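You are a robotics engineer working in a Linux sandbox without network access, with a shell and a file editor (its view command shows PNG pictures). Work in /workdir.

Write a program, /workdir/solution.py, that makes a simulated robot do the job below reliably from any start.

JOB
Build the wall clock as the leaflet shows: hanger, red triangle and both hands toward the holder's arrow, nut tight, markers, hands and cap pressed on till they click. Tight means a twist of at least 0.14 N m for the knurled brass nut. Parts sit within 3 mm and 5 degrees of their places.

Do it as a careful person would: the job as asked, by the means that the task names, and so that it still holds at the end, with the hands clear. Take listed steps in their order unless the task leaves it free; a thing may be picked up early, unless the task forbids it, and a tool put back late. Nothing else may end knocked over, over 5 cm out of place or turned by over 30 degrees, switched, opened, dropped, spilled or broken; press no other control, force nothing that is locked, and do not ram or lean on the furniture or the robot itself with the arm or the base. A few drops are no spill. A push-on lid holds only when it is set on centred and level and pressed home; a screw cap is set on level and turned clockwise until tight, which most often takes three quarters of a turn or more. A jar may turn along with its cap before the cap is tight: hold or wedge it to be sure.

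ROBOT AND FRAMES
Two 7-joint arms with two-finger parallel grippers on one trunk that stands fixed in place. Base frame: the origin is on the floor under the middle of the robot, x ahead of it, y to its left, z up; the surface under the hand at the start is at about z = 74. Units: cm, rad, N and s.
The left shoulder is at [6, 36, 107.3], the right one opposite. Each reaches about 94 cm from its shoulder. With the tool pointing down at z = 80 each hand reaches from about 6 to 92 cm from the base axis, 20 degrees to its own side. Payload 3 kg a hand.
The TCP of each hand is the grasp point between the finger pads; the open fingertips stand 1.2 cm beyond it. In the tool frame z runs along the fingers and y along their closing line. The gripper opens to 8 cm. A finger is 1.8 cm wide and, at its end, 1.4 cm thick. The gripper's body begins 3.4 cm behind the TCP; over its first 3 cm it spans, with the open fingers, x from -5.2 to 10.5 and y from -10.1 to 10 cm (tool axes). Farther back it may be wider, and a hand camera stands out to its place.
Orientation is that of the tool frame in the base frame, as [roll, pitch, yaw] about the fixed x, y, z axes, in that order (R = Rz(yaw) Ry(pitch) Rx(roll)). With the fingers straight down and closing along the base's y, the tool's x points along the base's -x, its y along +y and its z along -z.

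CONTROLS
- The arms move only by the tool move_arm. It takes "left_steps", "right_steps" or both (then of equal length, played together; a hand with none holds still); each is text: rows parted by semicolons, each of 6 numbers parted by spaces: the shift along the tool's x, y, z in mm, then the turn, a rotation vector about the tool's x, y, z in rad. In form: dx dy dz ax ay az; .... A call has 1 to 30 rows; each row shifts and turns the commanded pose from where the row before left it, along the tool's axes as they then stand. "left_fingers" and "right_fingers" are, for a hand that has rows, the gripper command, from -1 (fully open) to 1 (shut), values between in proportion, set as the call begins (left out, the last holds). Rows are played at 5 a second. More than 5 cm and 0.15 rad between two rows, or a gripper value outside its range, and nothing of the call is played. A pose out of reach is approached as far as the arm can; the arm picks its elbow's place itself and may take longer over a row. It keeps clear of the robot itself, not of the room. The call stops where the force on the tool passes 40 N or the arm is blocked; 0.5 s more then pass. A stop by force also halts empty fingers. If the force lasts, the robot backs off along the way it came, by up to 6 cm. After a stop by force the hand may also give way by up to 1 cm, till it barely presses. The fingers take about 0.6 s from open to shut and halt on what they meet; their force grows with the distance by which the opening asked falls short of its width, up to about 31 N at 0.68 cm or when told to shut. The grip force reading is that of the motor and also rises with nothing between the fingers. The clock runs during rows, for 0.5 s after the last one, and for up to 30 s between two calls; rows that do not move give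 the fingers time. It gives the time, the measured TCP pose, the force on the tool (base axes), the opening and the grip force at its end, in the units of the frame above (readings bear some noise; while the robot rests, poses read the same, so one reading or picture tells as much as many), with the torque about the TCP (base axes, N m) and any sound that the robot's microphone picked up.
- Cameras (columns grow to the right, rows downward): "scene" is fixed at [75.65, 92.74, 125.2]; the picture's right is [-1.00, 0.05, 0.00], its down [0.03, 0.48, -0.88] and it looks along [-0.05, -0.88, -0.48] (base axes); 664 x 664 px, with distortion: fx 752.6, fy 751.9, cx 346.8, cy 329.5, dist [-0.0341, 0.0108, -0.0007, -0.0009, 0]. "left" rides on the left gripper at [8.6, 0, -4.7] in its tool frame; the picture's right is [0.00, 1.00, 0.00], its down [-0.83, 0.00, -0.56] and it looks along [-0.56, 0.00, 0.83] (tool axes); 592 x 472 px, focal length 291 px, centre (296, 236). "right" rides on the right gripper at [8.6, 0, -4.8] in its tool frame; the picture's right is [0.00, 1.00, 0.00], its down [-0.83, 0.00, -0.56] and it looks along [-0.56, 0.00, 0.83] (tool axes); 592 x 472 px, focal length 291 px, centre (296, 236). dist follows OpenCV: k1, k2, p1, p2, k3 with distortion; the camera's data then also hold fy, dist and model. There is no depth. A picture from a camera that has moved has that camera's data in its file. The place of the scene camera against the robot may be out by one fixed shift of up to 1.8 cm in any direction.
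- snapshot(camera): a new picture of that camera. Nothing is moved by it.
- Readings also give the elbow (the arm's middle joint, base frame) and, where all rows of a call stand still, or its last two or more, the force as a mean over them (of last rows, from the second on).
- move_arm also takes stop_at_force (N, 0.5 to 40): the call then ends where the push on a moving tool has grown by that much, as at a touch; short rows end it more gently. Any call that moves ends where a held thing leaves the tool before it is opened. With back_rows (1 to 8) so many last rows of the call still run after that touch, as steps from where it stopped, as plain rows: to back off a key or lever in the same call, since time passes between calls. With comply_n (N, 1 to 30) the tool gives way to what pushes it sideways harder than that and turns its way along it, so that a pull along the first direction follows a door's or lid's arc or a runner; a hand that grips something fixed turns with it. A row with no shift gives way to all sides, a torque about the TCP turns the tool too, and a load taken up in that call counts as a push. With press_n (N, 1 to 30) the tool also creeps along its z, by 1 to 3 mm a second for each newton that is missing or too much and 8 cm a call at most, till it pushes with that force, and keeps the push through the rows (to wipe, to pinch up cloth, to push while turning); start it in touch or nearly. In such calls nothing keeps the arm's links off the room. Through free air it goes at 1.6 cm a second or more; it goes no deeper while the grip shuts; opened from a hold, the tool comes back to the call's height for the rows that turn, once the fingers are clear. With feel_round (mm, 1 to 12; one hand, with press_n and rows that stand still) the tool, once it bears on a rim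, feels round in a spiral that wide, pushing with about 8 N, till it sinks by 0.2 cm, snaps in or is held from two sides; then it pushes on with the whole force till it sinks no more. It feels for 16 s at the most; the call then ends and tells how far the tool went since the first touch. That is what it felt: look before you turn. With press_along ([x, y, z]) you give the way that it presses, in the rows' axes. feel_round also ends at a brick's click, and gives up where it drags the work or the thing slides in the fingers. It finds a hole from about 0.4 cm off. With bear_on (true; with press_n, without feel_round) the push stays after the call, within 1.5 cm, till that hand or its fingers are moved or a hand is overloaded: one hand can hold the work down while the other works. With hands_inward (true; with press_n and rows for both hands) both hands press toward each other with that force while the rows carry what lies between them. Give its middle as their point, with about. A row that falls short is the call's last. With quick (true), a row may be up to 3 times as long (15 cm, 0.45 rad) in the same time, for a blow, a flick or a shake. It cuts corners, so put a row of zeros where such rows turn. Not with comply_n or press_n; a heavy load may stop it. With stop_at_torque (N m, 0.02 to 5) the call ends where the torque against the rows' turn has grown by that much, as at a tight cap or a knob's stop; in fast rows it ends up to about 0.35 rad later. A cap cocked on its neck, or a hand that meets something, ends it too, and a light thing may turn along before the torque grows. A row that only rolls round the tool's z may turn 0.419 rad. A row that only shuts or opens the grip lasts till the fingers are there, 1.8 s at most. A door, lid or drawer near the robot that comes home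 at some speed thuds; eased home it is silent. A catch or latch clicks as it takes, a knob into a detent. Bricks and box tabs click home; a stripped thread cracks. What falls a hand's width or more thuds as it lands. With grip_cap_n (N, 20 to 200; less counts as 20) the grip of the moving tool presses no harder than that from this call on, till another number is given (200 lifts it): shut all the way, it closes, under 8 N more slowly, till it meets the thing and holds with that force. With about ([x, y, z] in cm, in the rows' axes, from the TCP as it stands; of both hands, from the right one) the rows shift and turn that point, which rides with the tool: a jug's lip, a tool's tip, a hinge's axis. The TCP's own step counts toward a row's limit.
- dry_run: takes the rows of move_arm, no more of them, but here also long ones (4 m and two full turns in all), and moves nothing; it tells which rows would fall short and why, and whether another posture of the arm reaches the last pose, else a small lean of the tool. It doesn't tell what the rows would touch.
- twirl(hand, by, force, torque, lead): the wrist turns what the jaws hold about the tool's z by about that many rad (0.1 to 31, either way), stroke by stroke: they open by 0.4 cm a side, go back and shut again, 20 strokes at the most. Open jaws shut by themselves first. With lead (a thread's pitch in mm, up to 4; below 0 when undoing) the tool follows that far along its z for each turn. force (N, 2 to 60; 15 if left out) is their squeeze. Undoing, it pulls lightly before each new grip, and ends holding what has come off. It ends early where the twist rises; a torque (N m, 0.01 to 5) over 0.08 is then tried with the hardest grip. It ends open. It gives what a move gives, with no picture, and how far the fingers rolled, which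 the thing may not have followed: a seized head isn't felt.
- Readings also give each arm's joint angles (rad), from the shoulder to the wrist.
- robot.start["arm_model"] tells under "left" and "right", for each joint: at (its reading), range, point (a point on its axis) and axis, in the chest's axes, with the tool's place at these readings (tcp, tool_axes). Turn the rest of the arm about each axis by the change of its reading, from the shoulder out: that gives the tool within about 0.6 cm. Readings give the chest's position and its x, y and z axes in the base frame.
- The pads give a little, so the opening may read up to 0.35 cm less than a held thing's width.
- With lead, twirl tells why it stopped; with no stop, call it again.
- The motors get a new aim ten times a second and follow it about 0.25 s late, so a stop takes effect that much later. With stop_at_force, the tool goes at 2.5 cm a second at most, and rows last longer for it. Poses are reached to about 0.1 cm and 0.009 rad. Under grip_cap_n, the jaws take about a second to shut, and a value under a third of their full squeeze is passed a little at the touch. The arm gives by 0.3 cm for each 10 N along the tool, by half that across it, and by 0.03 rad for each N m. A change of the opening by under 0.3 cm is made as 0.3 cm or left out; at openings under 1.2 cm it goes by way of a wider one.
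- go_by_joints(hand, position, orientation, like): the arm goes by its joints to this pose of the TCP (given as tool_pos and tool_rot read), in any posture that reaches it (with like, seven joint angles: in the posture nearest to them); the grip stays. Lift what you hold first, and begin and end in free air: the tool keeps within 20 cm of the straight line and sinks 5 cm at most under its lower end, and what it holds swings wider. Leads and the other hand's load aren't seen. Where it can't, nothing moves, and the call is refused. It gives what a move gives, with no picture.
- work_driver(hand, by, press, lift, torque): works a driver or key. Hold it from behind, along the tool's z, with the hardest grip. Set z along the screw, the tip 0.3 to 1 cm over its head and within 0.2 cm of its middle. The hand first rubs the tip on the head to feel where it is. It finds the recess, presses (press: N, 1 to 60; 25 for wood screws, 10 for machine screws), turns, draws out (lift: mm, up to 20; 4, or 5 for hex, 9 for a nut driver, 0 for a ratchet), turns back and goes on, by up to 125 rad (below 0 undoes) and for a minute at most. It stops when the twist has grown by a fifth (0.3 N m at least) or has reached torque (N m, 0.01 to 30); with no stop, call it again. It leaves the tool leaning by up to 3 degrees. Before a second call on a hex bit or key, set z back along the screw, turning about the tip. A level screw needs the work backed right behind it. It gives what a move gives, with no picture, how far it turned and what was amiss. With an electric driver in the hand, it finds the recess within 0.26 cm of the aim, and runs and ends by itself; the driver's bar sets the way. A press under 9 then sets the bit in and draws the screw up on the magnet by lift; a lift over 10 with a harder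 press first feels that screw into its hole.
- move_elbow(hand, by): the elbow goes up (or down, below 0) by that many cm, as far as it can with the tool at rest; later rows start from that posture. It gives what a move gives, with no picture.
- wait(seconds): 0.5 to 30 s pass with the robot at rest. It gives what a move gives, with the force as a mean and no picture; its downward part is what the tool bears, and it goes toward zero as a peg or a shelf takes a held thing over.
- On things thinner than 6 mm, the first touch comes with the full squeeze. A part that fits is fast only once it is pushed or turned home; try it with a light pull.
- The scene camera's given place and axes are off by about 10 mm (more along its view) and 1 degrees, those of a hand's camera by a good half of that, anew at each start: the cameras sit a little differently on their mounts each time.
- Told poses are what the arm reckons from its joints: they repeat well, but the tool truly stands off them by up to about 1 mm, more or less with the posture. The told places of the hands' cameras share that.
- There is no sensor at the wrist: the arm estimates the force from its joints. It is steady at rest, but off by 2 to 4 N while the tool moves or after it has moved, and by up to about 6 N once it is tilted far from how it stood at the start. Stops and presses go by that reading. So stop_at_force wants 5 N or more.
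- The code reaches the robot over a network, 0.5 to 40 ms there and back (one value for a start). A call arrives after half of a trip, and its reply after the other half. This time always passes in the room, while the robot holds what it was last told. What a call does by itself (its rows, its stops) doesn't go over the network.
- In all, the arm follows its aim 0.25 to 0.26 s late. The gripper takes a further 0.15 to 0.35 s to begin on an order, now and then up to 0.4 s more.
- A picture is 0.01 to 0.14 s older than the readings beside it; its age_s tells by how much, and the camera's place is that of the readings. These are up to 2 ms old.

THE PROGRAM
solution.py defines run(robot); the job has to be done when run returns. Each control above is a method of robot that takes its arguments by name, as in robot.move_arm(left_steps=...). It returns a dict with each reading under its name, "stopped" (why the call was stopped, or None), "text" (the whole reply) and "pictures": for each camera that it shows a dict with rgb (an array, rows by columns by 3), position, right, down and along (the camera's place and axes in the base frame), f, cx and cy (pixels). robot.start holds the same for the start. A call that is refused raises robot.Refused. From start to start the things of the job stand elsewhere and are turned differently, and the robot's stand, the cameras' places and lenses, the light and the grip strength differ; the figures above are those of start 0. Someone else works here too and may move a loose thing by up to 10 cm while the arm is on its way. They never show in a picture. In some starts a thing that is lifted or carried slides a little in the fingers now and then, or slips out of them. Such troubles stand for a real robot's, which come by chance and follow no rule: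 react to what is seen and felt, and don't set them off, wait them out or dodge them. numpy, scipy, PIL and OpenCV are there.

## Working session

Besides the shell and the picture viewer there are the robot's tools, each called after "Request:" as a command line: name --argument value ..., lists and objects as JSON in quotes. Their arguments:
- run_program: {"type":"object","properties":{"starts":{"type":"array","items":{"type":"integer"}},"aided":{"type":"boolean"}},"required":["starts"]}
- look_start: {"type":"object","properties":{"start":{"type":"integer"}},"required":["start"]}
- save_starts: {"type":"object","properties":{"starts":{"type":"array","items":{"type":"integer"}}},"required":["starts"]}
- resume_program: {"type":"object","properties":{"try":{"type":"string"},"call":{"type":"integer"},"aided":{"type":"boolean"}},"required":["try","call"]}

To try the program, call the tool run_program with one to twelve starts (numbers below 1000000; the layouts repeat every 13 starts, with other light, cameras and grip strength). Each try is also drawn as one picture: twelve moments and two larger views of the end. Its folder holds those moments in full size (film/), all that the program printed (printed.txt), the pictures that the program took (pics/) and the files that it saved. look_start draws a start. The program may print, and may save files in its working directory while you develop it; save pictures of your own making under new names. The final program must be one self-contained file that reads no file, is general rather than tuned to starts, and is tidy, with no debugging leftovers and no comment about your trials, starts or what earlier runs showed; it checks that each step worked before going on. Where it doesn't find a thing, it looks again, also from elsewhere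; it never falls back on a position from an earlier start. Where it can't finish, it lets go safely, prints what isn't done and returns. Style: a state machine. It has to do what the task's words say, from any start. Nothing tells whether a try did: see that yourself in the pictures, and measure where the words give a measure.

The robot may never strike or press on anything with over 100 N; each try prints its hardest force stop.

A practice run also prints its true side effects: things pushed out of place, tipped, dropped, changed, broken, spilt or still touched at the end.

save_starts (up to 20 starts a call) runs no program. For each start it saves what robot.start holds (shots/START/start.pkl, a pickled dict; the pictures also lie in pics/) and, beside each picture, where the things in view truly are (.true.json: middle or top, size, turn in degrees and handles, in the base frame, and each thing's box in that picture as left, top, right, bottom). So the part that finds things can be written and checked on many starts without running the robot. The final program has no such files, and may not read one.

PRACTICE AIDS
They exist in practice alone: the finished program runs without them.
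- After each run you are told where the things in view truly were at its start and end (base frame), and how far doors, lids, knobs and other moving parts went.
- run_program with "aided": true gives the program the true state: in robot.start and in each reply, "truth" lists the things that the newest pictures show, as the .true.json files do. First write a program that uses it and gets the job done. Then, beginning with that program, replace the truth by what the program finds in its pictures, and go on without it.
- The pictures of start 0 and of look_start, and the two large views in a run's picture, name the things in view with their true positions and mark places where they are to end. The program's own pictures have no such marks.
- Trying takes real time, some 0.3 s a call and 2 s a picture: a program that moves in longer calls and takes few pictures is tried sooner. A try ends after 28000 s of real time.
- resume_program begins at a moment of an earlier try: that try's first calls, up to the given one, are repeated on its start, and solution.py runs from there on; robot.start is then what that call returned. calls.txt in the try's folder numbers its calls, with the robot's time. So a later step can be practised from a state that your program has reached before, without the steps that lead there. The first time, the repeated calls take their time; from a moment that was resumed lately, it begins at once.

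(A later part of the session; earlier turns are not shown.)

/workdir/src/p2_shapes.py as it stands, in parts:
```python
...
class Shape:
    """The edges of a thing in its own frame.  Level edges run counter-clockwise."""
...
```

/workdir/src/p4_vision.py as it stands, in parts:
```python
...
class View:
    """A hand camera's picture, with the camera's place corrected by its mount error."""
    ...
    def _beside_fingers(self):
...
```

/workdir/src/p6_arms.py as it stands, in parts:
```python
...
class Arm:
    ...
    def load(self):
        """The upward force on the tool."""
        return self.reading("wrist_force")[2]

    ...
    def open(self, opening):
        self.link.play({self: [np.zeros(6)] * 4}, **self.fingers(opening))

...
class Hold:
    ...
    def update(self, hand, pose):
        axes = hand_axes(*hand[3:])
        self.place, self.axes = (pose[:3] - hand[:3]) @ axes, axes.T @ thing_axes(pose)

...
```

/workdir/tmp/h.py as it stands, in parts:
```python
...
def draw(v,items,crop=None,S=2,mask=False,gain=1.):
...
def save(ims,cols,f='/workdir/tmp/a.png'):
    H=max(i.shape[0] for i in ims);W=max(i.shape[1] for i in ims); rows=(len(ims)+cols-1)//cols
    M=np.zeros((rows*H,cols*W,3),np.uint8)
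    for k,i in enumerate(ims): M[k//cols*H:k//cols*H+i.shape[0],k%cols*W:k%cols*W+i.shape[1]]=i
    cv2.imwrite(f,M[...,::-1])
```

```bash
cd /workdir && cat src/p6*.py src/p7*.py
```

```text
# ----------------------------------------------------------------------------------- the arms

FULL_GRIP, SOFT_GRIP = 200, 20
FULL_STRETCH = 70.7


class Trouble(Exception):
    """A step did not go as meant; a fresh look may mend it."""


def tip_depth(lean):
    """How far the lowest point of the fingertips lies under the TCP."""
    return 0.5 * abs(np.sin(lean)) + 0.8 * np.cos(lean) + 0.4


def rows_between(start, end, count):
    """Rows for move_arm that lead a hand evenly from one pose to another."""
    rows, axes = [], hand_axes(*start[3:])
    for k in range(1, count + 1):
        after = hand_axes(*(start + (end - start) * k / count)[3:])
        shift = 10 * (end - start)[:3] @ axes / count
        rows.append(np.r_[shift, Rotation.from_matrix(axes.T @ after).as_rotvec()])
        axes = after
    return rows


class Link:
    """The robot, its latest readings, and the sounds heard since they were last cleared."""

    def __init__(self, robot):
        self.robot, self.reply, self.sounds = robot, robot.start, ""

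    def play(self, rows, **options):
        """Plays rows for some arms together; returns why they were stopped, if they were."""
        for k in range(0, max(map(len, rows.values())), 30):
            steps = {f"{arm.side}_steps": "; ".join(" ".join(f"{x:.5f}" for x in row) for row in own[k:k + 30])
                     for arm, own in rows.items()}
            self.reply = self.robot.move_arm(**steps, **options)
            self.sounds += f" {self.reply.get('heard') or ''}"
            if self.reply["stopped"]:
                return self.reply["stopped"]
        return None

    def follow(self, paths, step=4.5, swing=0.13, rest=1, **options):
        """Leads some arms together from where they are through lists of poses."""
        rows = {arm: [] for arm in paths}
        now = {arm: arm.pose for arm in paths}
        for poses in zip(*paths.values()):
            ways = np.array([pose - now[arm] for arm, pose in zip(paths, poses)])
            count = int(max(np.linalg.norm(ways[:, :3], axis=1).max() / step,
                            np.linalg.norm(ways[:, 3:], axis=1).max() / swing)) + 1
            for arm, pose in zip(paths, poses):
                rows[arm] += rows_between(now[arm], pose, count)
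                now[arm] = pose
        return self.play({arm: own + [np.zeros(6)] * rest for arm, own in rows.items()}, **options)

    def clicked(self):
        return "snap" in self.sounds or "click" in self.sounds


class Arm:
    """One arm with its camera, and the holder's pose as this arm reckons it."""

    def __init__(self, link, side):
        self.link, self.side = link, side
        self.sign = 1 if side == "left" else -1
        self.shoulder = np.array([6.0, 36.0 * self.sign, 107.3])
        self.white, self.mount, self.holder = None, np.zeros(6), None
        self.table = 74.0

    def reading(self, name):
        return np.array(self.link.reply[f"{self.side}_{name}"], float)

    @property
    def pose(self):
        place = self.reading("tool_pos")
        axes = Rotation.from_euler("xyz", self.reading("tool_rot")).as_matrix()
        wound = self.outward(place) + self.sign * (np.pi + self.reading("joint angles")[6])
        azimuth = wound + wrap(bearing(axes[:, 0]) - wound)
        return np.r_[place, azimuth, np.arcsin(axes[2, 0]), np.arctan2(-axes[2, 1], -axes[2, 2])]

    @property
    def opening(self):
        return float(self.reading("opening"))

    @property
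    def load(self):
        """The upward force on the tool."""
        return self.reading("wrist_force")[2]

    def outward(self, place):
        return bearing(place[:3] - self.shoulder)

    def wound(self, azimuth, place):
        """The same azimuth, counted within the wrist's range."""
        middle = self.outward(place) + self.sign * 2.36
        return middle + wrap(azimuth - middle)

    def stretch(self, pose):
        """How far the wrist joint lies from the shoulder."""
        along = hand_axes(*pose[3:])[:, 2]
        back = self.shoulder - (pose[:3] - 20.7 * along)
        return np.hypot(np.linalg.norm(np.cross(back, along)) - 8.8, back @ along)

    def reaches(self, pose, twist=2.8):
        wrist = pose[3] - self.outward(pose) - self.sign * 2.36
        return self.stretch(pose) <= FULL_STRETCH and abs(wrist) <= twist

    def fingers(self, opening):
        return {} if opening is None else {f"{self.side}_fingers": 1 - min(opening, 8.0) / 4}

    def go(self, *poses, opening=None, **options):
        """Moves through free air."""
        stopped = self.link.follow({self: poses}, **self.fingers(opening), **options)
        if stopped:
            raise Trouble(f"the {self.side} arm was stopped: {stopped}")
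        if np.linalg.norm((self.pose - poses[-1])[:3]) > 1.5:
            raise Trouble(f"the {self.side} arm fell short")

    def travel(self, pose, above=12.0, **options):
        """Moves up to a height above the table, across, and down."""
        now, height = self.pose, self.table + above
        way = [moved(p, up=height - p[2]) for p in (now, pose) if p[2] < height - 0.2]
        self.go(*way, pose, **options)

    def rise(self, by, **options):
        self.go(moved(self.pose, up=by), step=1.5, **options)

    def lower(self, pose, force=6, step=0.12):
        """Moves gently; returns whether something was in the way."""
        return bool(self.link.follow({self: [pose]}, step=step, stop_at_force=force))

    def nudge(self, down):
        """Shifts the commanded pose down, whatever the hand bears on."""
        now = self.pose
        return self.link.play({self: rows_between(now, moved(now, up=-down), 1) + [np.zeros(6)] * 2})

    def ease(self, idle):
        """Backs off till the hand hardly presses."""
        for _ in range(4):
            if self.load - idle > 4:
                self.nudge(-0.035 * (self.load - idle))

    def feel(self, width, force):
        """Feels round, in a spiral of that width, for the hole under what is held."""
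        down = -UP @ hand_axes(*self.pose[3:])
        self.link.play({self: [np.zeros(6)] * 3}, press_n=force, feel_round=10 * width,
                       press_along=[float(x) for x in down])

    def grip(self, force=FULL_GRIP):
        self.link.play({self: [np.zeros(6)] * 8}, grip_cap_n=force, **self.fingers(0))

    def open(self, opening):
        self.link.play({self: [np.zeros(6)] * 4}, **self.fingers(opening))

    def park(self):
        place = np.array([50.0, 50.0 * self.sign, self.table + 28])
        if gap(self.pose, place) > 2:
            self.travel(hand_pose(place, self.pose[3] if self.reaches(np.r_[place, self.pose[3:]])
                                  else self.outward(place)), above=20)

    def viewpoint(self, target, distance, azimuth, lean=0.6, roll=0.0, aside=0.0):
        """The pose that shows a target from a distance; with a lean of 0.6 it looks straight down."""
        sight = rotation(0, aside, 0) @ CAMERA_AXES[:, 2]
        return hand_pose(target, azimuth, lean, CAMERA + distance * sight, roll)

    def look(self):
        picture = self.link.robot.snapshot(camera=self.side)["pictures"][self.side]
        white = table_colour(picture["rgb"]) if self.white is None else self.white
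        return View(picture, self.pose, self.opening, white, self.mount)


class Hold:
    """A thing in a hand: its place and axes in the tool frame."""

    def __init__(self, arm, pose, width):
        self.arm, self.width = arm, width
        self.update(arm.pose, pose)
        self.place[1] = 0.0

    def update(self, hand, pose):
        axes = hand_axes(*hand[3:])
        self.place, self.axes = (pose[:3] - hand[:3]) @ axes, axes.T @ thing_axes(pose)

    @property
    def pose(self):
        hand = self.arm.pose
        axes = hand_axes(*hand[3:])
        return thing_pose(hand[:3] + axes @ self.place, axes @ self.axes)

    @property
    def firm(self):
        return -0.5 < self.arm.opening - self.width < 0.2

    def hand_for(self, place, yaw=None):
        """The hand's pose that sets the thing level at a place, turned to a yaw if one is given."""
        lean = np.arctan2(self.axes[0, 2], -self.axes[2, 2])
        azimuth = self.arm.outward(place) if yaw is None else yaw - bearing(hand_axes(0, lean) @ self.axes[:, 0])
        return hand_pose(place, self.arm.wound(azimuth, place), lean, self.place)

    def look(self, view, shape):
        """Measures the thing in the fingers, where it may have slid."""
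        expected = self.pose
        start = snap(view, shape, expected, 0.7)
        if gap(start, expected) < 0.2:
            pose, support = fit([view], shape, expected, (0.06, 0.06, 0.03, 0.02, 0.02, 0.05))
        else:
            pose, support = fit([view], shape, start, (0.3, 0.3, 0.3, 0.15, 0.15, 0.15), ROUGH)
        if support > 0.4:
            self.update(view.hand, pose)
        return support > 0.4


# ----------------------------------------------------------------------------------- planning

# Views of the holder for calibration: azimuth from the arm's own, distance, lean, roll, aside.
CALIBRATION_VIEWS = {
    "left": [(-0.3, 22, 0.35, 0.3, 0), (0, 24, 0.8, 0, -0.2), (0, 20, 0.4, 0, 0), (0, 28, 0.1, 0, 0),
             (0.8, 22, 0.3, 0, 0), (1.6, 22, 0.5, 0, 0), (1.6, 25, 0.1, -0.2, 0), (2.4, 24, 0, 0.2, 0),
             (3.14, 22, -0.2, 0, 0), (3.14, 28, 0, 0, 0)],
    "right": [(0.3, 22, 0.45, -0.3, 0), (0, 24, 0.8, 0, -0.2), (0, 20, 0.4, 0, 0), (0, 28, 0.4, 0, 0),
              (-0.8, 22, 0.4, 0.2, 0), (-1.6, 25, 0.1, 0.3, 0), (-2.4, 26, -0.2, 0.2, 0),
              (-3.14, 25, -0.35, 0, 0), (-3.14, 28, -0.2, 0, 0)]}
OVERVIEWS = {"left": [(64, 34), (70, 46), (70, 22)], "right": [(66, -10), (68, -24), (62, 2)]}

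HAND_BODY = np.array([(x, y, -3.4) for x in (-2.5, 2.5) for y in np.linspace(-10, 10, 11)]
                     + [(-5.2, y, -4.5) for y in (-3, 0, 3)] + [(x, y, -3.4) for x in (7, 10.5) for y in (-2.5, 2.5)])
SHAFT_GRIP = 4.45                   # the TCP above the movement's foot
PART_LEAN = 0.35
CRADLE_OPENING = {"left": 6.0, "right": 4.0}
LEFT_CRADLE_LEAN, RIGHT_CRADLE_LEANS = 0.55, (0.7, 0.76, 0.82, 0.87)
SEATED_LINES = np.radians([64, 94])  # the lines through both hands that they reach at the holder


def movement_grasp(arm, movement, seat, dial):
    """A grasp on the brass shaft that also reaches the pocket, clear of the dial."""
    grasps = []
    for azimuth in np.radians(np.arange(0, 300, 5)):
        for lean in np.arange(0, 0.5, 0.04):
            pose = np.r_[movement[:3] + SHAFT_GRIP * UP, azimuth, lean, 0]
            placed = np.r_[seat[:3] + SHAFT_GRIP * UP, azimuth + wrap(seat[5] - movement[5]), lean, 0]
            if arm.reaches(pose) and arm.reaches(placed):
                body = pose[:3] + HAND_BODY @ hand_axes(azimuth, lean).T
                room = np.maximum(body[:, 2] - dial[2], np.hypot(*(body - dial[:3]).T[:2]) - DIAL_RADIUS).min()
                grasps.append((lean + 0.05 * abs(azimuth - np.pi / 2) + max(0, 0.8 - room), pose))
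                break
    if not grasps:
        raise Trouble("the movement is out of reach")
    return min(grasps, key=lambda grasp: grasp[0])[1]


def part_grasp(arm, part, pose, azimuth, seat):
    """The grasp of a small part with the least lean that reaches both it and its seat."""
    for lean in np.arange(PART_LEAN, 0.62, 0.03):
        rise = (part.height - part.bite + tip_depth(lean)) * UP
        grasp = np.r_[pose[:3] + rise, arm.wound(azimuth, pose), lean, 0]
        turned = azimuth - pose[5] + seat[5] if part.blade else arm.outward(seat)
        if arm.reaches(grasp) and arm.reaches(np.r_[seat[:3] + rise, arm.wound(turned, seat), lean, 0]):
            return grasp
    return None


def cradle(arm, dial, line, lean, slack=0.0):
    """The pose in which a hand's open fingers form a ramp under the dial's rim.

    line points from the right hand to the left one, and both cameras face the dial's middle.
    """
    away = np.sqrt(DIAL_RADIUS ** 2 - (CRADLE_OPENING[arm.side] / 2) ** 2) - 0.1 + slack
    touch = dial[:3] - DIAL_THICK * UP + arm.sign * away * heading(line)
    return hand_pose(touch, line + np.pi * (arm.sign > 0), lean, (0.88, 0, -0.4))


def dial_grasp(left, right, dial, turn):
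    """How far to push the dial toward the right hand first, the hands' line, and the right lean."""
    for push in np.r_[0, np.arange(0.6, 5.5, 0.2)]:
        for lean in RIGHT_CRADLE_LEANS:
            place = dial[:3] - push * heading(right.outward(dial))
            lines = [line for line in np.radians(np.arange(30, 96))
                     if all(arm.stretch(moved(cradle(arm, place, line, own), up=up)) <= FULL_STRETCH
                            for arm, own in ((left, LEFT_CRADLE_LEAN), (right, lean)) for up in (0, 3))]
            if lines:
                return push, min(lines, key=lambda line: abs(line + turn - SEATED_LINES.mean())), lean
    raise Trouble("the dial is out of reach")
```

```bash
cd /workdir && cat src/p8*.py; cat src/dev.py mk.py
```

```text
# -------------------------------------------------------------------------- the state machine

class State(Enum):
    """Each state is the method of Job with that name; it returns the state that follows."""
    CALIBRATE = "calibrate"
    PICK_MOVEMENT = "pick_movement"
    SEAT_MOVEMENT = "seat_movement"
    CHECK_MOVEMENT = "check_movement"
    LIFT_DIAL = "lift_dial"
    SEAT_DIAL = "seat_dial"
    TURN_DIAL = "turn_dial"
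    PICK_PART = "pick_part"
    SET_PART = "set_part"
    CHECK_PART = "check_part"
    PRESS_MARKERS = "press_markers"
    TIGHTEN = "tighten"
    INSPECT = "inspect"
    NEXT_STEP = "next_step"
    DONE = "done"


@dataclass
class Step:
    """A step of the leaflet, and the state that takes it up, also after trouble."""
    name: str
    state: State
    part: Part = None
    hole: int = None
    troubles: int = 0


def leaflet():
    def put(part, hole=None):
        hour = "" if hole is None else f" at {12 - hole} o'clock"
        return Step(part.name + hour, State.PICK_PART, part, hole)

    return [Step("finding the holder", State.CALIBRATE), Step("movement", State.PICK_MOVEMENT), put(SPACER),
            Step("dial", State.LIFT_DIAL), put(WASHER), put(NUT), Step("tightening the nut", State.TIGHTEN),
            *(put(GOLD, hole) for hole in (0, 3, 6, 9)), Step("pressing the gold markers", State.PRESS_MARKERS),
            *(put(WHITE, hole) for hole in (1, 2, 4, 11, 5, 7, 8, 10)),
            Step("pressing the white markers", State.PRESS_MARKERS),
            put(HOUR), put(MINUTE), put(CAP), Step("last inspection", State.INSPECT)]


class Job:
    def __init__(self, robot):
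        self.link = Link(robot)
        self.left, self.right = Arm(self.link, "left"), Arm(self.link, "right")
        self.steps = leaflet()
        self.hold = None            # what a hand holds
        self.movement = None        # its pose, once it is in the pocket
        self.dial = None            # its latest pose
        self.dial_on = False
        self.shaft = {}             # the movement's pose as each arm reckons it
        self.line = self.lean = None  # of the hands that cradle the dial
        self.stock = {}             # by name, the poses of the parts that wait to be picked
        self.filled, self.loose = set(), []

    @property
    def step(self):
        return self.steps[0]

    def run(self, state=State.CALIBRATE):
        while state is not State.DONE:
            try:
                state = getattr(self, state.value)()
            except (Trouble, self.link.robot.Refused) as trouble:
                state = self.recover(trouble)
        for arm in (self.left, self.right):
            arm.park()
        print("not done: " + ", ".join(step.name for step in self.steps) if self.steps else "the clock is built")

    def next_step(self):
        self.steps.pop(0)
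        return self.step.state if self.steps else State.DONE

    def recover(self, trouble):
        print(f"{self.step.name}: {trouble}")
        self.step.troubles += 1
        return State.DONE

    # ------------------------------------------------------------------------------- looking

    def use(self, arm):
        """Clears the way for an arm."""
        (self.right if arm is self.left else self.left).park()
        return arm

    def overviews(self, arm):
        """Views from high above the table, each from another place."""
        for x, y in OVERVIEWS[arm.side]:
            self.use(arm).travel(arm.viewpoint((x, y, arm.table), 44, 0), opening=8, rest=2)
            yield arm.look()

    def search(self, arm, name, finder, top):
        """Looks for a thing with a top of that height till finder(view, near, radius) sees it."""
        for view in self.overviews(arm):
            found = finder(view, np.r_[view.eye[:2] + (8, 0), arm.table + top], 30)
            if found is not None:
                return found
        raise Trouble(f"the {name} is not in sight")

    def survey(self, part):
        """The poses of all parts of a kind that lie on their tray."""
        def finder(view, near, radius):
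            tray = find_board(view, part.tray.face, near, radius)
            if tray is None:
                return None
            found = []
            for way in (tray, tray + [0, 0, 0, 0, 0, np.pi]):
                poses = [find_part(view, part, place, 0.5) for place in on(way, part.slots)]
                found.append([p if part.blade else level(p, way[5]) for p in poses if p is not None])
            return max(found, key=len) or None

        return self.search(self.right, part.name, finder, part.tray.top)

    def sight_work(self, arm, view):
        """Measures the dial on its seat or, before it is on, the movement in its pocket."""
        shape, pose = (dial_shape(self.filled), self.dial) if self.dial_on else (MOVEMENT, self.movement)
        pose = level(np.r_[pose[:2], arm.table + (DIAL_SEAT if self.dial_on else HOLDER_TOP + POCKET[2])], pose[5])
        spread = (0.3, 0.3, 0.1, 0.003, 0.003, 0.05) if self.dial_on else (0.3, 0.3, 0.01, 0, 0, 0.05)
        pose, support = fit([view], shape, pose, spread, ROUGH)
        if support < 0.45:
            raise Trouble(f"the {'dial' if self.dial_on else 'movement'} is not on its seat")
        if self.dial_on:
            self.dial = pose
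        else:
            self.movement = self.shaft[arm.side] = pose
        return pose

    def seat(self, arm):
        """Where the part of this step is to end."""
        step = self.step
        if not self.dial_on:
            return level(np.r_[self.movement[:2], arm.table + step.part.seat])
        place = on(self.dial, np.zeros(3) if step.hole is None else HOLES[step.hole])
        return level(place + (step.part.seat - DIAL_SEAT) * UP, arm.holder[5])

    def calibrate(self):
        """Finds the holder with each arm, and from it how the arm's camera sits."""
        for arm in (self.left, self.right):
            def finder(view, near, radius):
                arm.white = view.white
                return find_holder(view, near, radius)

            holder = self.search(arm, "holder", finder, HOLDER_TOP)
            mount = np.r_[0, 0, holder[2] - arm.table - HOLDER_TOP, 0, 0, 0]
            holder[2] = arm.table + HOLDER_TOP
            views = []
            for k, (azimuth, distance, *attitude) in enumerate(CALIBRATION_VIEWS[arm.side]):
                arm.go(arm.viewpoint(holder, distance, arm.outward(holder) + azimuth, *attitude),
                       opening=(8, 5.5, 3, 1.5)[k % 4], rest=4)
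                views.append(arm.look())
            mount, holder, support = calibrate(views, holder, mount)
            if support < 0.7:
                raise Trouble(f"the {arm.side} camera could not be calibrated")
            arm.mount, arm.holder, arm.table = mount, level(holder, holder[5]), holder[2] - HOLDER_TOP
        return State.NEXT_STEP

    # -------------------------------------------------------------------------- the movement

    def pocket(self, arm):
        return level(on(arm.holder, POCKET), arm.holder[5])

    def pick_movement(self):
        arm = self.use(self.left)
        self.dial = self.search(arm, "dial", find_dial, DIAL_STAND)
        pose = self.search(arm, "movement", find_movement, 0)
        arm.go(arm.viewpoint(np.r_[pose[:2] - 2 * heading(arm.outward(pose))[:2], arm.table], 23, arm.outward(pose)))
        view = arm.look()
        pose = find_movement(view, np.r_[pose[:2], arm.table], 12)
        pose = None if pose is None else face_hanger([view], pose)
        if pose is None:
            raise Trouble("the movement or its hanger is not in sight")
        pose[2] = arm.table
        grasp, views = movement_grasp(arm, pose, self.pocket(arm), self.dial), []
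        for height in (9, 4):
            arm.go(moved(grasp, up=height), opening=3.5, rest=2)
            views.append(arm.look())
            found, support = fit(views, MOVEMENT_FREE, snap(views[-1], MOVEMENT_FREE, pose, 0.6),
                                 (0.3, 0.3, 0.02, 0, 0, 0.05))
            if support < 0.5:
                raise Trouble("the movement is no longer where it was")
            pose, grasp = found, moved(grasp, found[:3] - pose[:3])
        if arm.lower(grasp, 10, 0.5):
            raise Trouble("something is in the way to the shaft")
        arm.grip()
        self.hold = Hold(arm, pose, 0.79)
        arm.rise(3)
        if not self.hold.firm:
            raise Trouble("the movement is not in the fingers")
        return State.SEAT_MOVEMENT

    def seat_movement(self):
        arm, hold = self.left, self.hold
        seat = self.pocket(arm)
        arm.travel(hold.hand_for(seat[:3] + 4 * UP, seat[5]), above=12.5, step=3, rest=2)
        for height in (1.6, 1.0):
            if not (hold.firm and hold.look(arm.look(), MOVEMENT_FREE)):
                raise Trouble("the movement has slipped")
            arm.go(hold.hand_for(seat[:3] + height * UP, seat[5]), step=1, rest=2)
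        idle = arm.load
        if arm.lower(hold.hand_for(seat[:3] - 0.15 * UP, seat[5])) and hold.pose[2] > seat[2] + 0.35:
            arm.feel(0.3, 9)
        arm.ease(idle)
        arm.open(3)
        self.hold, self.movement = None, seat
        arm.rise(5)
        return State.CHECK_MOVEMENT

    def check_movement(self):
        arm = self.left
        seat = self.pocket(arm)
        views = []
        for lean in (0.2, 0.6):
            arm.go(arm.viewpoint(seat, 20, arm.outward(seat), lean), opening=8, rest=2)
            views.append(arm.look())
        pose, support = fit(views, MOVEMENT, seat, (0.3, 0.3, 0.3, 0.05, 0.05, 0.1), ROUGH)
        if support < 0.5 or gap(pose, seat) > 0.3 or pose[2] > seat[2] + 0.3 or tilt_of(pose) > 0.06:
            raise Trouble("the movement is not down in its pocket")
        self.movement = self.shaft["left"] = pose
        return State.NEXT_STEP

    # ------------------------------------------------------------------------------ the dial

    def cradles(self, dial, line, slack=0.0, up=0.0):
        leans = {self.left: LEFT_CRADLE_LEAN, self.right: self.lean}
        return {arm: moved(cradle(arm, dial, line, lean, slack), up=up) for arm, lean in leans.items()}

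    def carry(self, *stations, step=1.0, **options):
        """Leads both hands through pairs of poses."""
        paths = {arm: [station[arm] for station in stations] for arm in (self.left, self.right)}
        stopped = self.link.follow(paths, step=step, swing=0.06 * max(step, 1), rest=2, **options)
        if stopped:
            raise Trouble(f"the hands were stopped: {stopped}")

    def sweep(self, start, end, line):
        """Carries the dial from one place to another, turning the hands' line."""
        count = int(max(np.linalg.norm((end - start)[:3]), 10 * abs(line - self.line))) + 2
        self.carry(*(self.cradles(start + (end - start) * share, self.line + (line - self.line) * share)
                     for share in np.arange(1, count + 1) / count), step=1.2)
        self.line = line

    def approach_rim(self, arm, dial, slack):
        lean = LEFT_CRADLE_LEAN if arm is self.left else self.lean
        pose = cradle(arm, dial, self.line, lean, slack)
        arm.travel(moved(pose, up=5), above=16, opening=CRADLE_OPENING[arm.side])
        arm.go(pose, step=1.5)

    def dial_in_cradle(self, expected):
        """The dial's pose as each arm sees it."""
        poses = {}
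        for arm in (self.left, self.right):
            view, shape = arm.look(), dial_shape(bare=True)
            start = snap(view, shape, expected, 1.2)
            pose, support = fit([view], shape, start, (0.5, 0.5, 0.5, 0.08, 0.08, 0.08), (14, 9) + ROUGH)
            if support < 0.45 or tilt_of(pose) > 0.15:
                raise Trouble("the dial does not lie level on the fingers")
            poses[arm] = pose
        return poses

    def lift_dial(self):
        left, right = self.use(self.left), self.right
        dial = self.search(left, "dial", find_dial, DIAL_STAND)
        left.go(left.viewpoint(dial - [3, 0, 0, 0, 0, 0], 24, 1.57))
        dial = find_dial(left.look(), dial, 12)
        if dial is None:
            raise Trouble("the dial is no longer in sight")
        push, self.line, self.lean = dial_grasp(left, right, dial, wrap(left.holder[5] - dial[5]))
        toward = -heading(right.outward(dial))
        if push:
            start = hand_pose(dial[:3] - 11.5 * toward, bearing(toward) % TURN)
            left.travel(moved(start, up=5), above=16, opening=4)
            left.go(start, step=1.5)
            dial = moved(dial, push * toward)
            self.approach_rim(right, dial, 0.2)
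            left.go(moved(start, (push + 1.33) * toward), step=0.25)
            left.go(moved(start, push * toward), step=1)
            self.approach_rim(left, dial, 1.5)
        else:
            for arm in (left, right):
                self.approach_rim(arm, dial, 1.5)
        dial = level(np.mean(list(self.dial_in_cradle(dial).values()), 0), dial[5])
        self.carry(self.cradles(dial, self.line, up=-0.3), step=0.4)
        self.carry(self.cradles(dial, self.line, up=3), step=0.5)
        self.dial = moved(dial, up=3)
        if min(pose[2] for pose in self.dial_in_cradle(self.dial).values()) < dial[2] + 2:
            raise Trouble("the dial did not come up")
        return State.SEAT_DIAL

    def seat_dial(self):
        arms = (self.left, self.right)
        turn = wrap(self.left.holder[5] - self.dial[5])
        line = np.clip(self.line + turn, *SEATED_LINES)
        foot = self.left.table + HOLDER_TOP + POCKET[2]
        aim = level(np.r_[self.movement[:2], self.dial[2]], self.dial[5] + line - self.line)
        self.sweep(self.dial, aim, line)
        seen = aim
        for underside in (SHAFT_TIP + 0.8, SHAFT_TIP + 0.3, SHAFT_SLEEVE + 0.3, SHAFT_BRASS + 0.3, SHAFT_BRASS - 0.8):
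            poses = self.dial_in_cradle(seen)
            off = np.mean([on(poses[arm], -DIAL_THICK * UP) - self.shaft[arm.side][:3] for arm in arms], 0)
            shift = underside * UP - off
            yaw = np.mean([poses[arm][5] for arm in arms])
            line = np.clip(self.line + wrap(self.left.holder[5] - yaw), *(SEATED_LINES + [-0.03, 0.03]))
            seen = moved(np.mean(list(poses.values()), 0), shift) + [0, 0, 0, 0, 0, line - self.line]
            aim, self.line = moved(aim, shift), line
            self.carry(self.cradles(aim, line), step=0.3)
        if max(pose[2] for pose in self.dial_in_cradle(seen).values()) > seen[2] + 0.5:
            raise Trouble("the dial has caught on the shaft")
        self.dial = level(np.r_[aim[:2], foot - HOLDER_TOP - POCKET[2] + DIAL_SEAT], seen[5])
        self.set_down_dial()
        self.dial_on = True
        return State.TURN_DIAL

    def set_down_dial(self):
        self.carry(self.cradles(self.dial, self.line, up=0.1), step=0.3)
        self.carry(self.cradles(self.dial, self.line, 1.6, up=0.1), step=0.4)

    def turn_dial(self):
        """Turns the dial on the shaft, stroke by stroke, till its triangle points at the arrow."""
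        for _ in range(14):
            dial = np.mean(list(self.dial_in_cradle(self.dial).values()), 0)
            if abs(dial[2] - self.left.table - DIAL_SEAT) > 0.3 or gap(dial, self.movement) > 0.4:
                raise Trouble("the dial is not down on the shaft")
            self.dial = level(dial, dial[5])
            turn = wrap(self.left.holder[5] - dial[5])
            if abs(turn) < 0.025:
                self.carry(self.cradles(self.dial, self.line, 1.6, up=9), step=2)
                return State.NEXT_STEP
            turn = np.clip(turn, -np.ptp(SEATED_LINES), np.ptp(SEATED_LINES))
            start = SEATED_LINES.mean() - turn / 2
            self.carry(*(self.cradles(self.dial, line, 1.6, up=0.1) for line in np.linspace(self.line, start, 6)), step=2)
            self.line = start
            self.carry(self.cradles(self.dial, start, up=0.1), self.cradles(self.dial, start, up=0.6), step=0.3)
            self.sweep(moved(self.dial, up=0.6), moved(self.dial, up=0.6), start + turn)
            self.dial[5] += turn
            self.set_down_dial()
        raise Trouble("the dial does not turn")

    # ------------------------------------------------------------------------ the small parts

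    def choose_grasp(self, part, poses):
        """Which arm takes which of some like parts, and how."""
        choices = []
        for arm in (self.right, self.left):
            for pose in poses:
                if part.blade:
                    azimuth = pose[5] + np.pi / 4
                elif part.slots[0][2]:
                    azimuth = arm.outward(pose) + wrap(pose[5] + np.pi / 2 - arm.outward(pose), np.pi)
                else:
                    azimuth = arm.outward(pose)
                grasp = part_grasp(arm, part, pose, azimuth, self.seat(arm))
                if grasp is not None:
                    cost = grasp[4] + 0.1 * (arm is self.left) + 0.001 * arm.sign * gap(pose, self.left.shoulder)
                    choices.append((cost, arm, pose, grasp))
        if not choices:
            raise Trouble(f"the {part.name} is out of reach")
        return min(choices, key=lambda choice: choice[0])[1:]

    def pick_part(self):
        part = self.step.part
        poses = self.stock.pop(part.name, None) or self.survey(part)
        arm, chosen, grasp = self.choose_grasp(part, poses)
        self.use(arm).travel(moved(grasp, up=5), opening=2 * part.radius + 1.3, rest=2)
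        view = arm.look()
        pose = find_part(view, part, np.r_[chosen[:2], chosen[2] - self.right.table + arm.table], 1.0)
        if pose is None or gap(pose, chosen) > 0.7:
            raise Trouble(f"the {part.name} is no longer where it was")
        grasp = moved(grasp, pose[:3] - chosen[:3])
        arm.go(moved(grasp, up=1.8), step=1.5, rest=2)
        found, support = fit([view, arm.look()], part.shape, pose, (0.2, 0.2, 0.03, 0, 0, 0.1 * bool(part.blade)))
        if support < 0.4:
            raise Trouble(f"the {part.name} is no longer where it was")
        if arm.lower(moved(grasp, found[:3] - pose[:3]), 10, 0.4):
            raise Trouble(f"something is in the way to the {part.name}")
        arm.grip(SOFT_GRIP if part is SPACER else FULL_GRIP)
        self.hold = Hold(arm, found, 2 * part.radius)
        arm.rise(2.5)
        if not self.hold.firm:
            raise Trouble(f"the {part.name} is not in the fingers")
        self.stock[part.name] = [other for other in poses if other is not chosen]
        return State.SET_PART

    def aim(self, height):
        """The hand's pose that holds the part at a height above its seat."""
        seat = self.seat(self.hold.arm)
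        return self.hold.hand_for(seat[:3] + height * UP, seat[5] if self.step.part.blade else None)

    def above_seat(self):
        return self.hold.pose[2] - self.seat(self.hold.arm)[2]

    def set_part(self):
        part, hold = self.step.part, self.hold
        arm, marker = hold.arm, self.step.hole is not None
        entry = PIN if marker else HOLDER_TOP + POCKET[2] + SHAFT_TIP - part.seat
        arm.travel(self.aim(entry + 2), above=11.5, step=3.5, rest=2)
        for height in (entry + 0.5, entry + 0.25):
            view = arm.look()
            if not (hold.firm and hold.look(view, part.shape)):
                raise Trouble(f"the {part.name} has slipped")
            self.sight_work(arm, view)
            arm.go(self.aim(height), step=0.8, rest=2)
        idle, self.link.sounds = arm.load, ""
        goal, enough = DEPTHS[part.name]
        for _ in range(2):
            if not arm.lower(self.aim(goal)) or self.above_seat() < enough:
                break
            arm.feel(0.3, 10)
            arm.ease(idle)
            if self.above_seat() < enough:
                break
        else:
            raise Trouble(f"the {part.name} does not go on")
        if part in (HOUR, MINUTE, CAP):
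            self.press(arm, idle, 26)
        arm.ease(idle)
        arm.open(2 * part.radius + 0.9)
        self.hold, self.placer = None, arm
        arm.rise(entry + 2.5)
        return State.CHECK_PART

    def press(self, arm, idle, limit):
        """Bears down harder and harder till something clicks."""
        for _ in range(14):
            if self.link.clicked() or arm.load - idle > limit or arm.nudge(0.12):
                break
        return self.link.clicked()

    def check_part(self):
        step, arm = self.step, self.placer
        view = arm.look()
        self.sight_work(arm, view)
        seat = self.seat(arm)
        pose, support = fit([view], step.part.shape, moved(seat, up=0.4 * (step.part is NUT)),
                            (0.02, 0.02, 0.5, 0.05, 0.05, 0.1), ROUGH)
        self.last_check = (support, pose - seat)
        if step.hole is not None:
            self.filled.add(step.hole)
            if not self.link.clicked():
                self.loose.append(step.hole)
        return State.NEXT_STEP

    def press_markers(self):
        arm = self.use(self.left)
        arm.travel(arm.viewpoint(self.dial, 20, arm.outward(self.dial), 0.35), opening=0, rest=2, grip_cap_n=FULL_GRIP)
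        self.sight_work(arm, arm.look())
        while self.loose:
            top = on(self.dial, HOLES[self.loose[0]]) + (GOLD.seat - DIAL_SEAT + GOLD.height) * UP
            pose = hand_pose(top + tip_depth(0) * UP, arm.outward(top))
            arm.travel(moved(pose, up=1.0), above=10.5)
            idle, self.link.sounds = arm.load, ""
            arm.lower(moved(pose, up=-0.1), 8)
            clicked = self.press(arm, idle, 28)
            arm.rise(1.5)
            if not clicked:
                print("a marker did not click")
            self.loose.pop(0)
        return State.NEXT_STEP

    # -------------------------------------------------------------------------------- the nut

    def tighten(self):
        arm = self.use(self.left)
        wound = arm.outward(self.dial) + 4.8
        for _ in range(14):
            if _ == 0:
                arm.travel(hand_pose(self.dial[:3] + 6.5 * UP, wound), above=14, opening=3.2, rest=2)
                self.sight_work(arm, arm.look())
            grasp = hand_pose(self.dial[:3] + (0.4 + tip_depth(0)) * UP, wound)
            if arm.link.follow({arm: [grasp]}, step=0.6, swing=0.14 if _ == 0 else 0.14, rest=2):
                raise Trouble("something is in the way to the nut")
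            arm.grip(SOFT_GRIP)
            if not 1.7 < arm.opening < 2.4:
                raise Trouble("the nut is not between the fingers")
            flats = arm.opening
            turn = [np.array([0, 0, 0.003, 0, 0, 0.25])] * 17
            stopped = self.link.play({arm: turn}, stop_at_torque=0.18)
            if (stopped or _ >= 6) and self.wrench(arm):
                arm.open(3.2)
                arm.rise(5)
                return State.NEXT_STEP
            arm.open(3.2)
        raise Trouble("the nut does not come tight")

    def wrench(self, arm):
        """Turns the nut on in small steps with the full grip; returns whether it is tight."""
        arm.grip()
        openings, twists = [arm.opening], []
        for _ in range(9):
            self.link.play({arm: [np.array([0, 0, 0, 0, 0, 0.1]), np.zeros(6), np.zeros(6)]})
            openings.append(arm.opening)
            twists.append(arm.reading("wrist_torque")[2])
            if twists[-1] > 0.27:
                return True
        return max(twists) > 0.2 and np.ptp(openings) > 0.07

    def inspect(self):
        return State.NEXT_STEP


DEPTHS = {SPACER.name: (0.35, 1.0), WASHER.name: (0.42, 0.55), NUT.name: (0.3, 0.56), GOLD.name: (0.1, 0.4),
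          WHITE.name: (0.1, 0.4), HOUR.name: (0.0, 0.45), MINUTE.name: (0.0, 0.9), CAP.name: (0.0, 0.3)}


def run(robot):
    Job(robot).run()


# ============================================================ development harness
import pickle, base64, traceback, sys
np.set_printoptions(precision=2, suppress=True, linewidth=200)
_LOG = open('log.txt', 'w')
_N = {'calls': 0, 'pics': 0, 'truth': None}
_print = print
def log(*a):
    _LOG.write(' '.join(str(x) for x in a) + '\n'); _LOG.flush()
def print(*a):
    log('PRINT', *a); _print(*[str(x)[:150] for x in a])
def _deg(p): return np.r_[p[:3], np.degrees(p[3:])]
class _Robot:
    def __init__(s, r): s.r = r; s.start = r.start; s.Refused = r.Refused; s.last = r.start
    def move_arm(s, **k):
        r = s.r.move_arm(**k); _N['calls'] += 1; s.last = r
        o = {a: (np.round(b, 2) if not isinstance(b, str) else b) for a, b in k.items() if not a.endswith('steps') and a != 'press_along'}
        for h in ('left', 'right'):
            if h + '_steps' in k:
                log('   #%d' % _N['calls'], h[0], k[h + '_steps'].count(';') + 1, np.array(r[h + '_tool_pos']), 'F', np.array(r[h + '_wrist_force']), 'tz', r[h + '_wrist_torque'][2], 'op', r[h + '_opening'], r[h + '_grasp_force'],
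                    *['%s=%s' % (a.replace('_fingers', ''), b) for a, b in o.items()], *(['STOP ' + r['stopped'][:130]] if r['stopped'] else []), *(['HEARD ' + str(r['heard'])] if r.get('heard') else []),
                    *[str(v) for a, v in r.items() if 'first touch' in a])
        return r
    def snapshot(s, **k):
        r = s.r.snapshot(**k); _N['calls'] += 1; _N['truth'] = r.get('truth'); return r
    def __getattr__(s, n):
        def f(**k):
            r = getattr(s.r, n)(**k); _N['calls'] += 1; log('   #%d' % _N['calls'], n, r['text'][:100] if n == 'dry_run' else r['stopped']); return r
        return f
_look = Arm.look
def look(self):
    v = _look(self); _N['pics'] += 1; v.n = _N['pics']
    d = dict(v.__dict__); d['rgb'] = np.round(v.rgb * v.white).astype(np.uint8); d['truth'] = _N['truth']; d.pop('free')
    ok, d['rgb'] = cv2.imencode('.png', d['rgb'][..., ::-1])
    pickle.dump(d, open('v%03d.pkl' % v.n, 'wb'))
    log('   LOOK v%03d' % v.n, self.side, _deg(v.hand)); return v
Arm.look = look
_fit = fit
_FITS = []
def fit(views, shape, pose, spread, *a, **k):
    p, s = _fit(views, shape, pose, spread, *a, **k)
    who = sys._getframe(1).f_code.co_name
    _FITS.append(([v.n for v in views], who, shape.__dict__, p))
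    t = ''
    if _N['truth']:
        T = min(_N['truth'], key=lambda t: gap(t['centre'], p))
        if gap(T['centre'], p) < 1.5: t = 'T %s %s %s %s' % (T['name'].split()[-1], T['centre'], T['yaw'], T['tilt'])
    if who != 'find_part' or views[0].eye[2] < 105:
        log('   FIT', who, [v.n for v in views], _deg(p), 'd', _deg(p - pose), '%.2f' % s, t)
    return p, s
_cal = calibrate
def calibrate(*a):
    m, h, s = _cal(*a); log('   CAL', _deg(m), _deg(h), '%.2f' % s); return m, h, s
def _wrap(name):
    f = getattr(Job, name)
    def g(self):
        log('STATE', name, self.step.name, 'call', _N['calls'], 't', self.link.reply['t'])
        r, rep = self.link.robot, self.link.reply
        self.link.robot = None; self.link.reply = {k: v for k, v in rep.items() if k not in ('pictures', 'truth', 'arm_model')}
        import io
        class P(pickle.Pickler):
            def persistent_id(s, o):
                if isinstance(o, Part): return ('part', o.name)
                if isinstance(o, State): return ('state', o.name)
                if isinstance(o, type) and o.__name__ in ('Job', 'Arm', 'Link', 'Hold', 'Step'): return ('cls', o.__name__)
        b = io.BytesIO()
        try:
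            P(b).dump((name, dict(_N, truth=None), self)); open('state%04d.pkl' % _N['calls'], 'wb').write(b.getvalue())
        except Exception as e: log('nopickle', e)
        self.link.robot, self.link.reply = r, rep
        if STOP and STOP in name + ' ' + self.step.name: return State.DONE
        return f(self)
    setattr(Job, name, g)
for _s in State:
    if _s.value not in ('done', 'next_step'): _wrap(_s.value)
def run(robot):
    import io
    r = _Robot(robot)
    try:
        if RESUME:
            class U(pickle.Unpickler):
                def persistent_load(s, i):
                    if i[0] == 'part': return [p for p in globals().values() if isinstance(p, Part) and p.name == i[1]][0]
                    return State[i[1]] if i[0] == 'state' else globals()[i[1]]
            name, n, job = U(io.BytesIO(base64.b64decode(RESUME))).load()
            _N.update(n); fresh = Job(r)
            for k, v in fresh.__dict__.items(): job.__dict__.setdefault(k, v)
            job.link.robot = r; job.run(State(name))
        else: Job(r).run()
    except Exception:
        log(traceback.format_exc()); _print(traceback.format_exc()[-600:])
    pickle.dump(_FITS, open('fits.pkl', 'wb'))
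import sys,glob,base64
# mk.py [final] [stop=..] [resume=runs/x/state0123.pkl]
A=dict(a.split('=') if '=' in a else (a,1) for a in sys.argv[1:])
s=''.join(open(f).read() for f in sorted(glob.glob('/workdir/src/p*.py')))
if 'final' not in A:
    r=base64.b64encode(open(A['resume'],'rb').read()) if 'resume' in A else None
    s+='\nSTOP=%r\nRESUME=%r\n'%(A.get('stop'),r)+open('/workdir/src/dev.py').read()
    if 'extra' in A: s+=open(A['extra']).read()
compile(s,'solution','exec'); open('/workdir/solution.py','w').write(s); print(len(s.split('\n')),'lines')
```

```bash
cd /workdir && cat tmp/h.py; ls runs/020_start0 | head -80; head -20 runs/020_start0/calls.txt | cut -c1-200
```

```text
import glob,pickle,sys,time,types
import numpy as np, cv2
np.set_printoptions(precision=3,suppress=True,linewidth=170)
SRC=''.join(open(f).read() for f in sorted(glob.glob('/workdir/src/p*.py')))
exec(compile(SRC,'clock','exec'))
def old(f,white=None,mount=np.zeros(6)):
    d=pickle.load(open(f,'rb')); h=d['cam']; L=d['last']
    if white is None: white=table_colour(d['pic']['rgb'])
    v=View(d['pic'],None,L[h+'_opening'],white,mount); v.truth={t['name']:t for t in d.get('truth',[])}; v.white=white; v.d=d
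    return v
def draw(v,items,crop=None,S=2,mask=False,gain=1.):
    im=np.clip(v.rgb*130*gain,0,255)
    if mask: im=im*(0.6+.4*v.free[...,None])+[0,60,0]*(1-v.free[...,None])
    im=cv2.resize(im.astype(np.uint8),None,fx=S,fy=S,interpolation=cv2.INTER_CUBIC)
    for sh,p in items:
        _,px,_=visible_outline(v,sh,p)
        for q in px: cv2.circle(im,tuple(np.round(((q+.5)*S-.5)*4).astype(int)),4,(0,255,0),-1,cv2.LINE_AA,2)
    if crop is not None:
        c=(v.project(crop[0][:3])*S).astype(int); r=int(crop[1]*S); im=cv2.copyMakeBorder(im,2000,2000,2000,2000,0)[2000+c[1]-r:2000+c[1]+r,2000+c[0]-r:2000+c[0]+r]
    return im
def save(ims,cols,f='/workdir/tmp/a.png'):
    H=max(i.shape[0] for i in ims);W=max(i.shape[1] for i in ims); rows=(len(ims)+cols-1)//cols
    M=np.zeros((rows*H,cols*W,3),np.uint8)
    for k,i in enumerate(ims): M[k//cols*H:k//cols*H+i.shape[0],k%cols*W:k%cols*W+i.shape[1]]=i
    cv2.imwrite(f,M[...,::-1])
calls.txt
film
film.png
fits.pkl
log.txt
pics
printed.txt
solution.py
state0000.pkl
state0044.pkl
state0058.pkl
state0069.pkl
v001.pkl
v002.pkl
v003.pkl
v004.pkl
v005.pkl
v006.pkl
v007.pkl
v008.pkl
v009.pkl
v010.pkl
v011.pkl
v012.pkl
v013.pkl
v014.pkl
v015.pkl
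v016.pkl
v017.pkl
v018.pkl
v019.pkl
v020.pkl
v021.pkl
v022.pkl
v023.pkl
v024.pkl
v025.pkl
v026.pkl
v027.pkl
v028.pkl
v029.pkl
v030.pkl
1 2.3 s move_arm
2 8.2 s move_arm
3 8.2 s snapshot
4 11.6 s move_arm
5 11.6 s snapshot
6 13.9 s move_arm
7 13.9 s snapshot
8 16.1 s move_arm
9 16.1 s snapshot
10 18.0 s move_arm
11 18.1 s snapshot
12 20.8 s move_arm
13 20.8 s snapshot
14 23.5 s move_arm
15 23.6 s snapshot
16 25.7 s move_arm
17 25.7 s snapshot
18 28.4 s move_arm
19 28.4 s snapshot
20 31.2 s move_arm
```

```bash
cd /workdir && cat >> tmp/h.py <<'EOF'
def ld(run,n):
    d=pickle.load(open(glob.glob('/workdir/runs/%03d_*/v%03d.pkl'%(run,n))[0],'rb'))
    v=View.__new__(View); v.__dict__.update(d); v.rgb=cv2.imdecode(d['rgb'],1)[...,::-1].astype(np.float32)/v.white; v.free=v._beside_fingers(); return v
def fits(run):
    out=[]
    for ns,who,sd,p in pickle.load(open(glob.glob('/workdir/runs/%03d_*/fits.pkl'%run)[0],'rb')):
        s=Shape(); s.__dict__.update(sd); out.append((ns,who,s,p))
    return out
def deg(p): return np.r_[p[:3],np.degrees(p[3:])]
EOF
cat > tmp/sv.py <<'EOF'
# sv.py run cols S r views...   (r=0: whole picture; else crop of r px about the last fit); suffix n = no overlay
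exec(open('/workdir/tmp/h.py').read())
run,cols,S,r=int(sys.argv[1]),int(sys.argv[2]),float(sys.argv[3]),int(sys.argv[4])
try: F=fits(run)
except Exception: F=[]
ims=[]
for a in sys.argv[5:]:
    n=int(a.rstrip('n')); v=ld(run,n)
    it=[(s,p) for ns,who,s,p in F if n in ns]
    small=min(it[::-1],key=lambda i:np.abs(i[0].points).max()) if it else None
    ims.append(draw(v,[] if a.endswith('n') else it,crop=(small[1],r) if r and it else None,S=S))
save(ims,cols)
EOF
python tmp/sv.py 20 2 1.5 0 27 28 29 30
```

```text
(no output)
```

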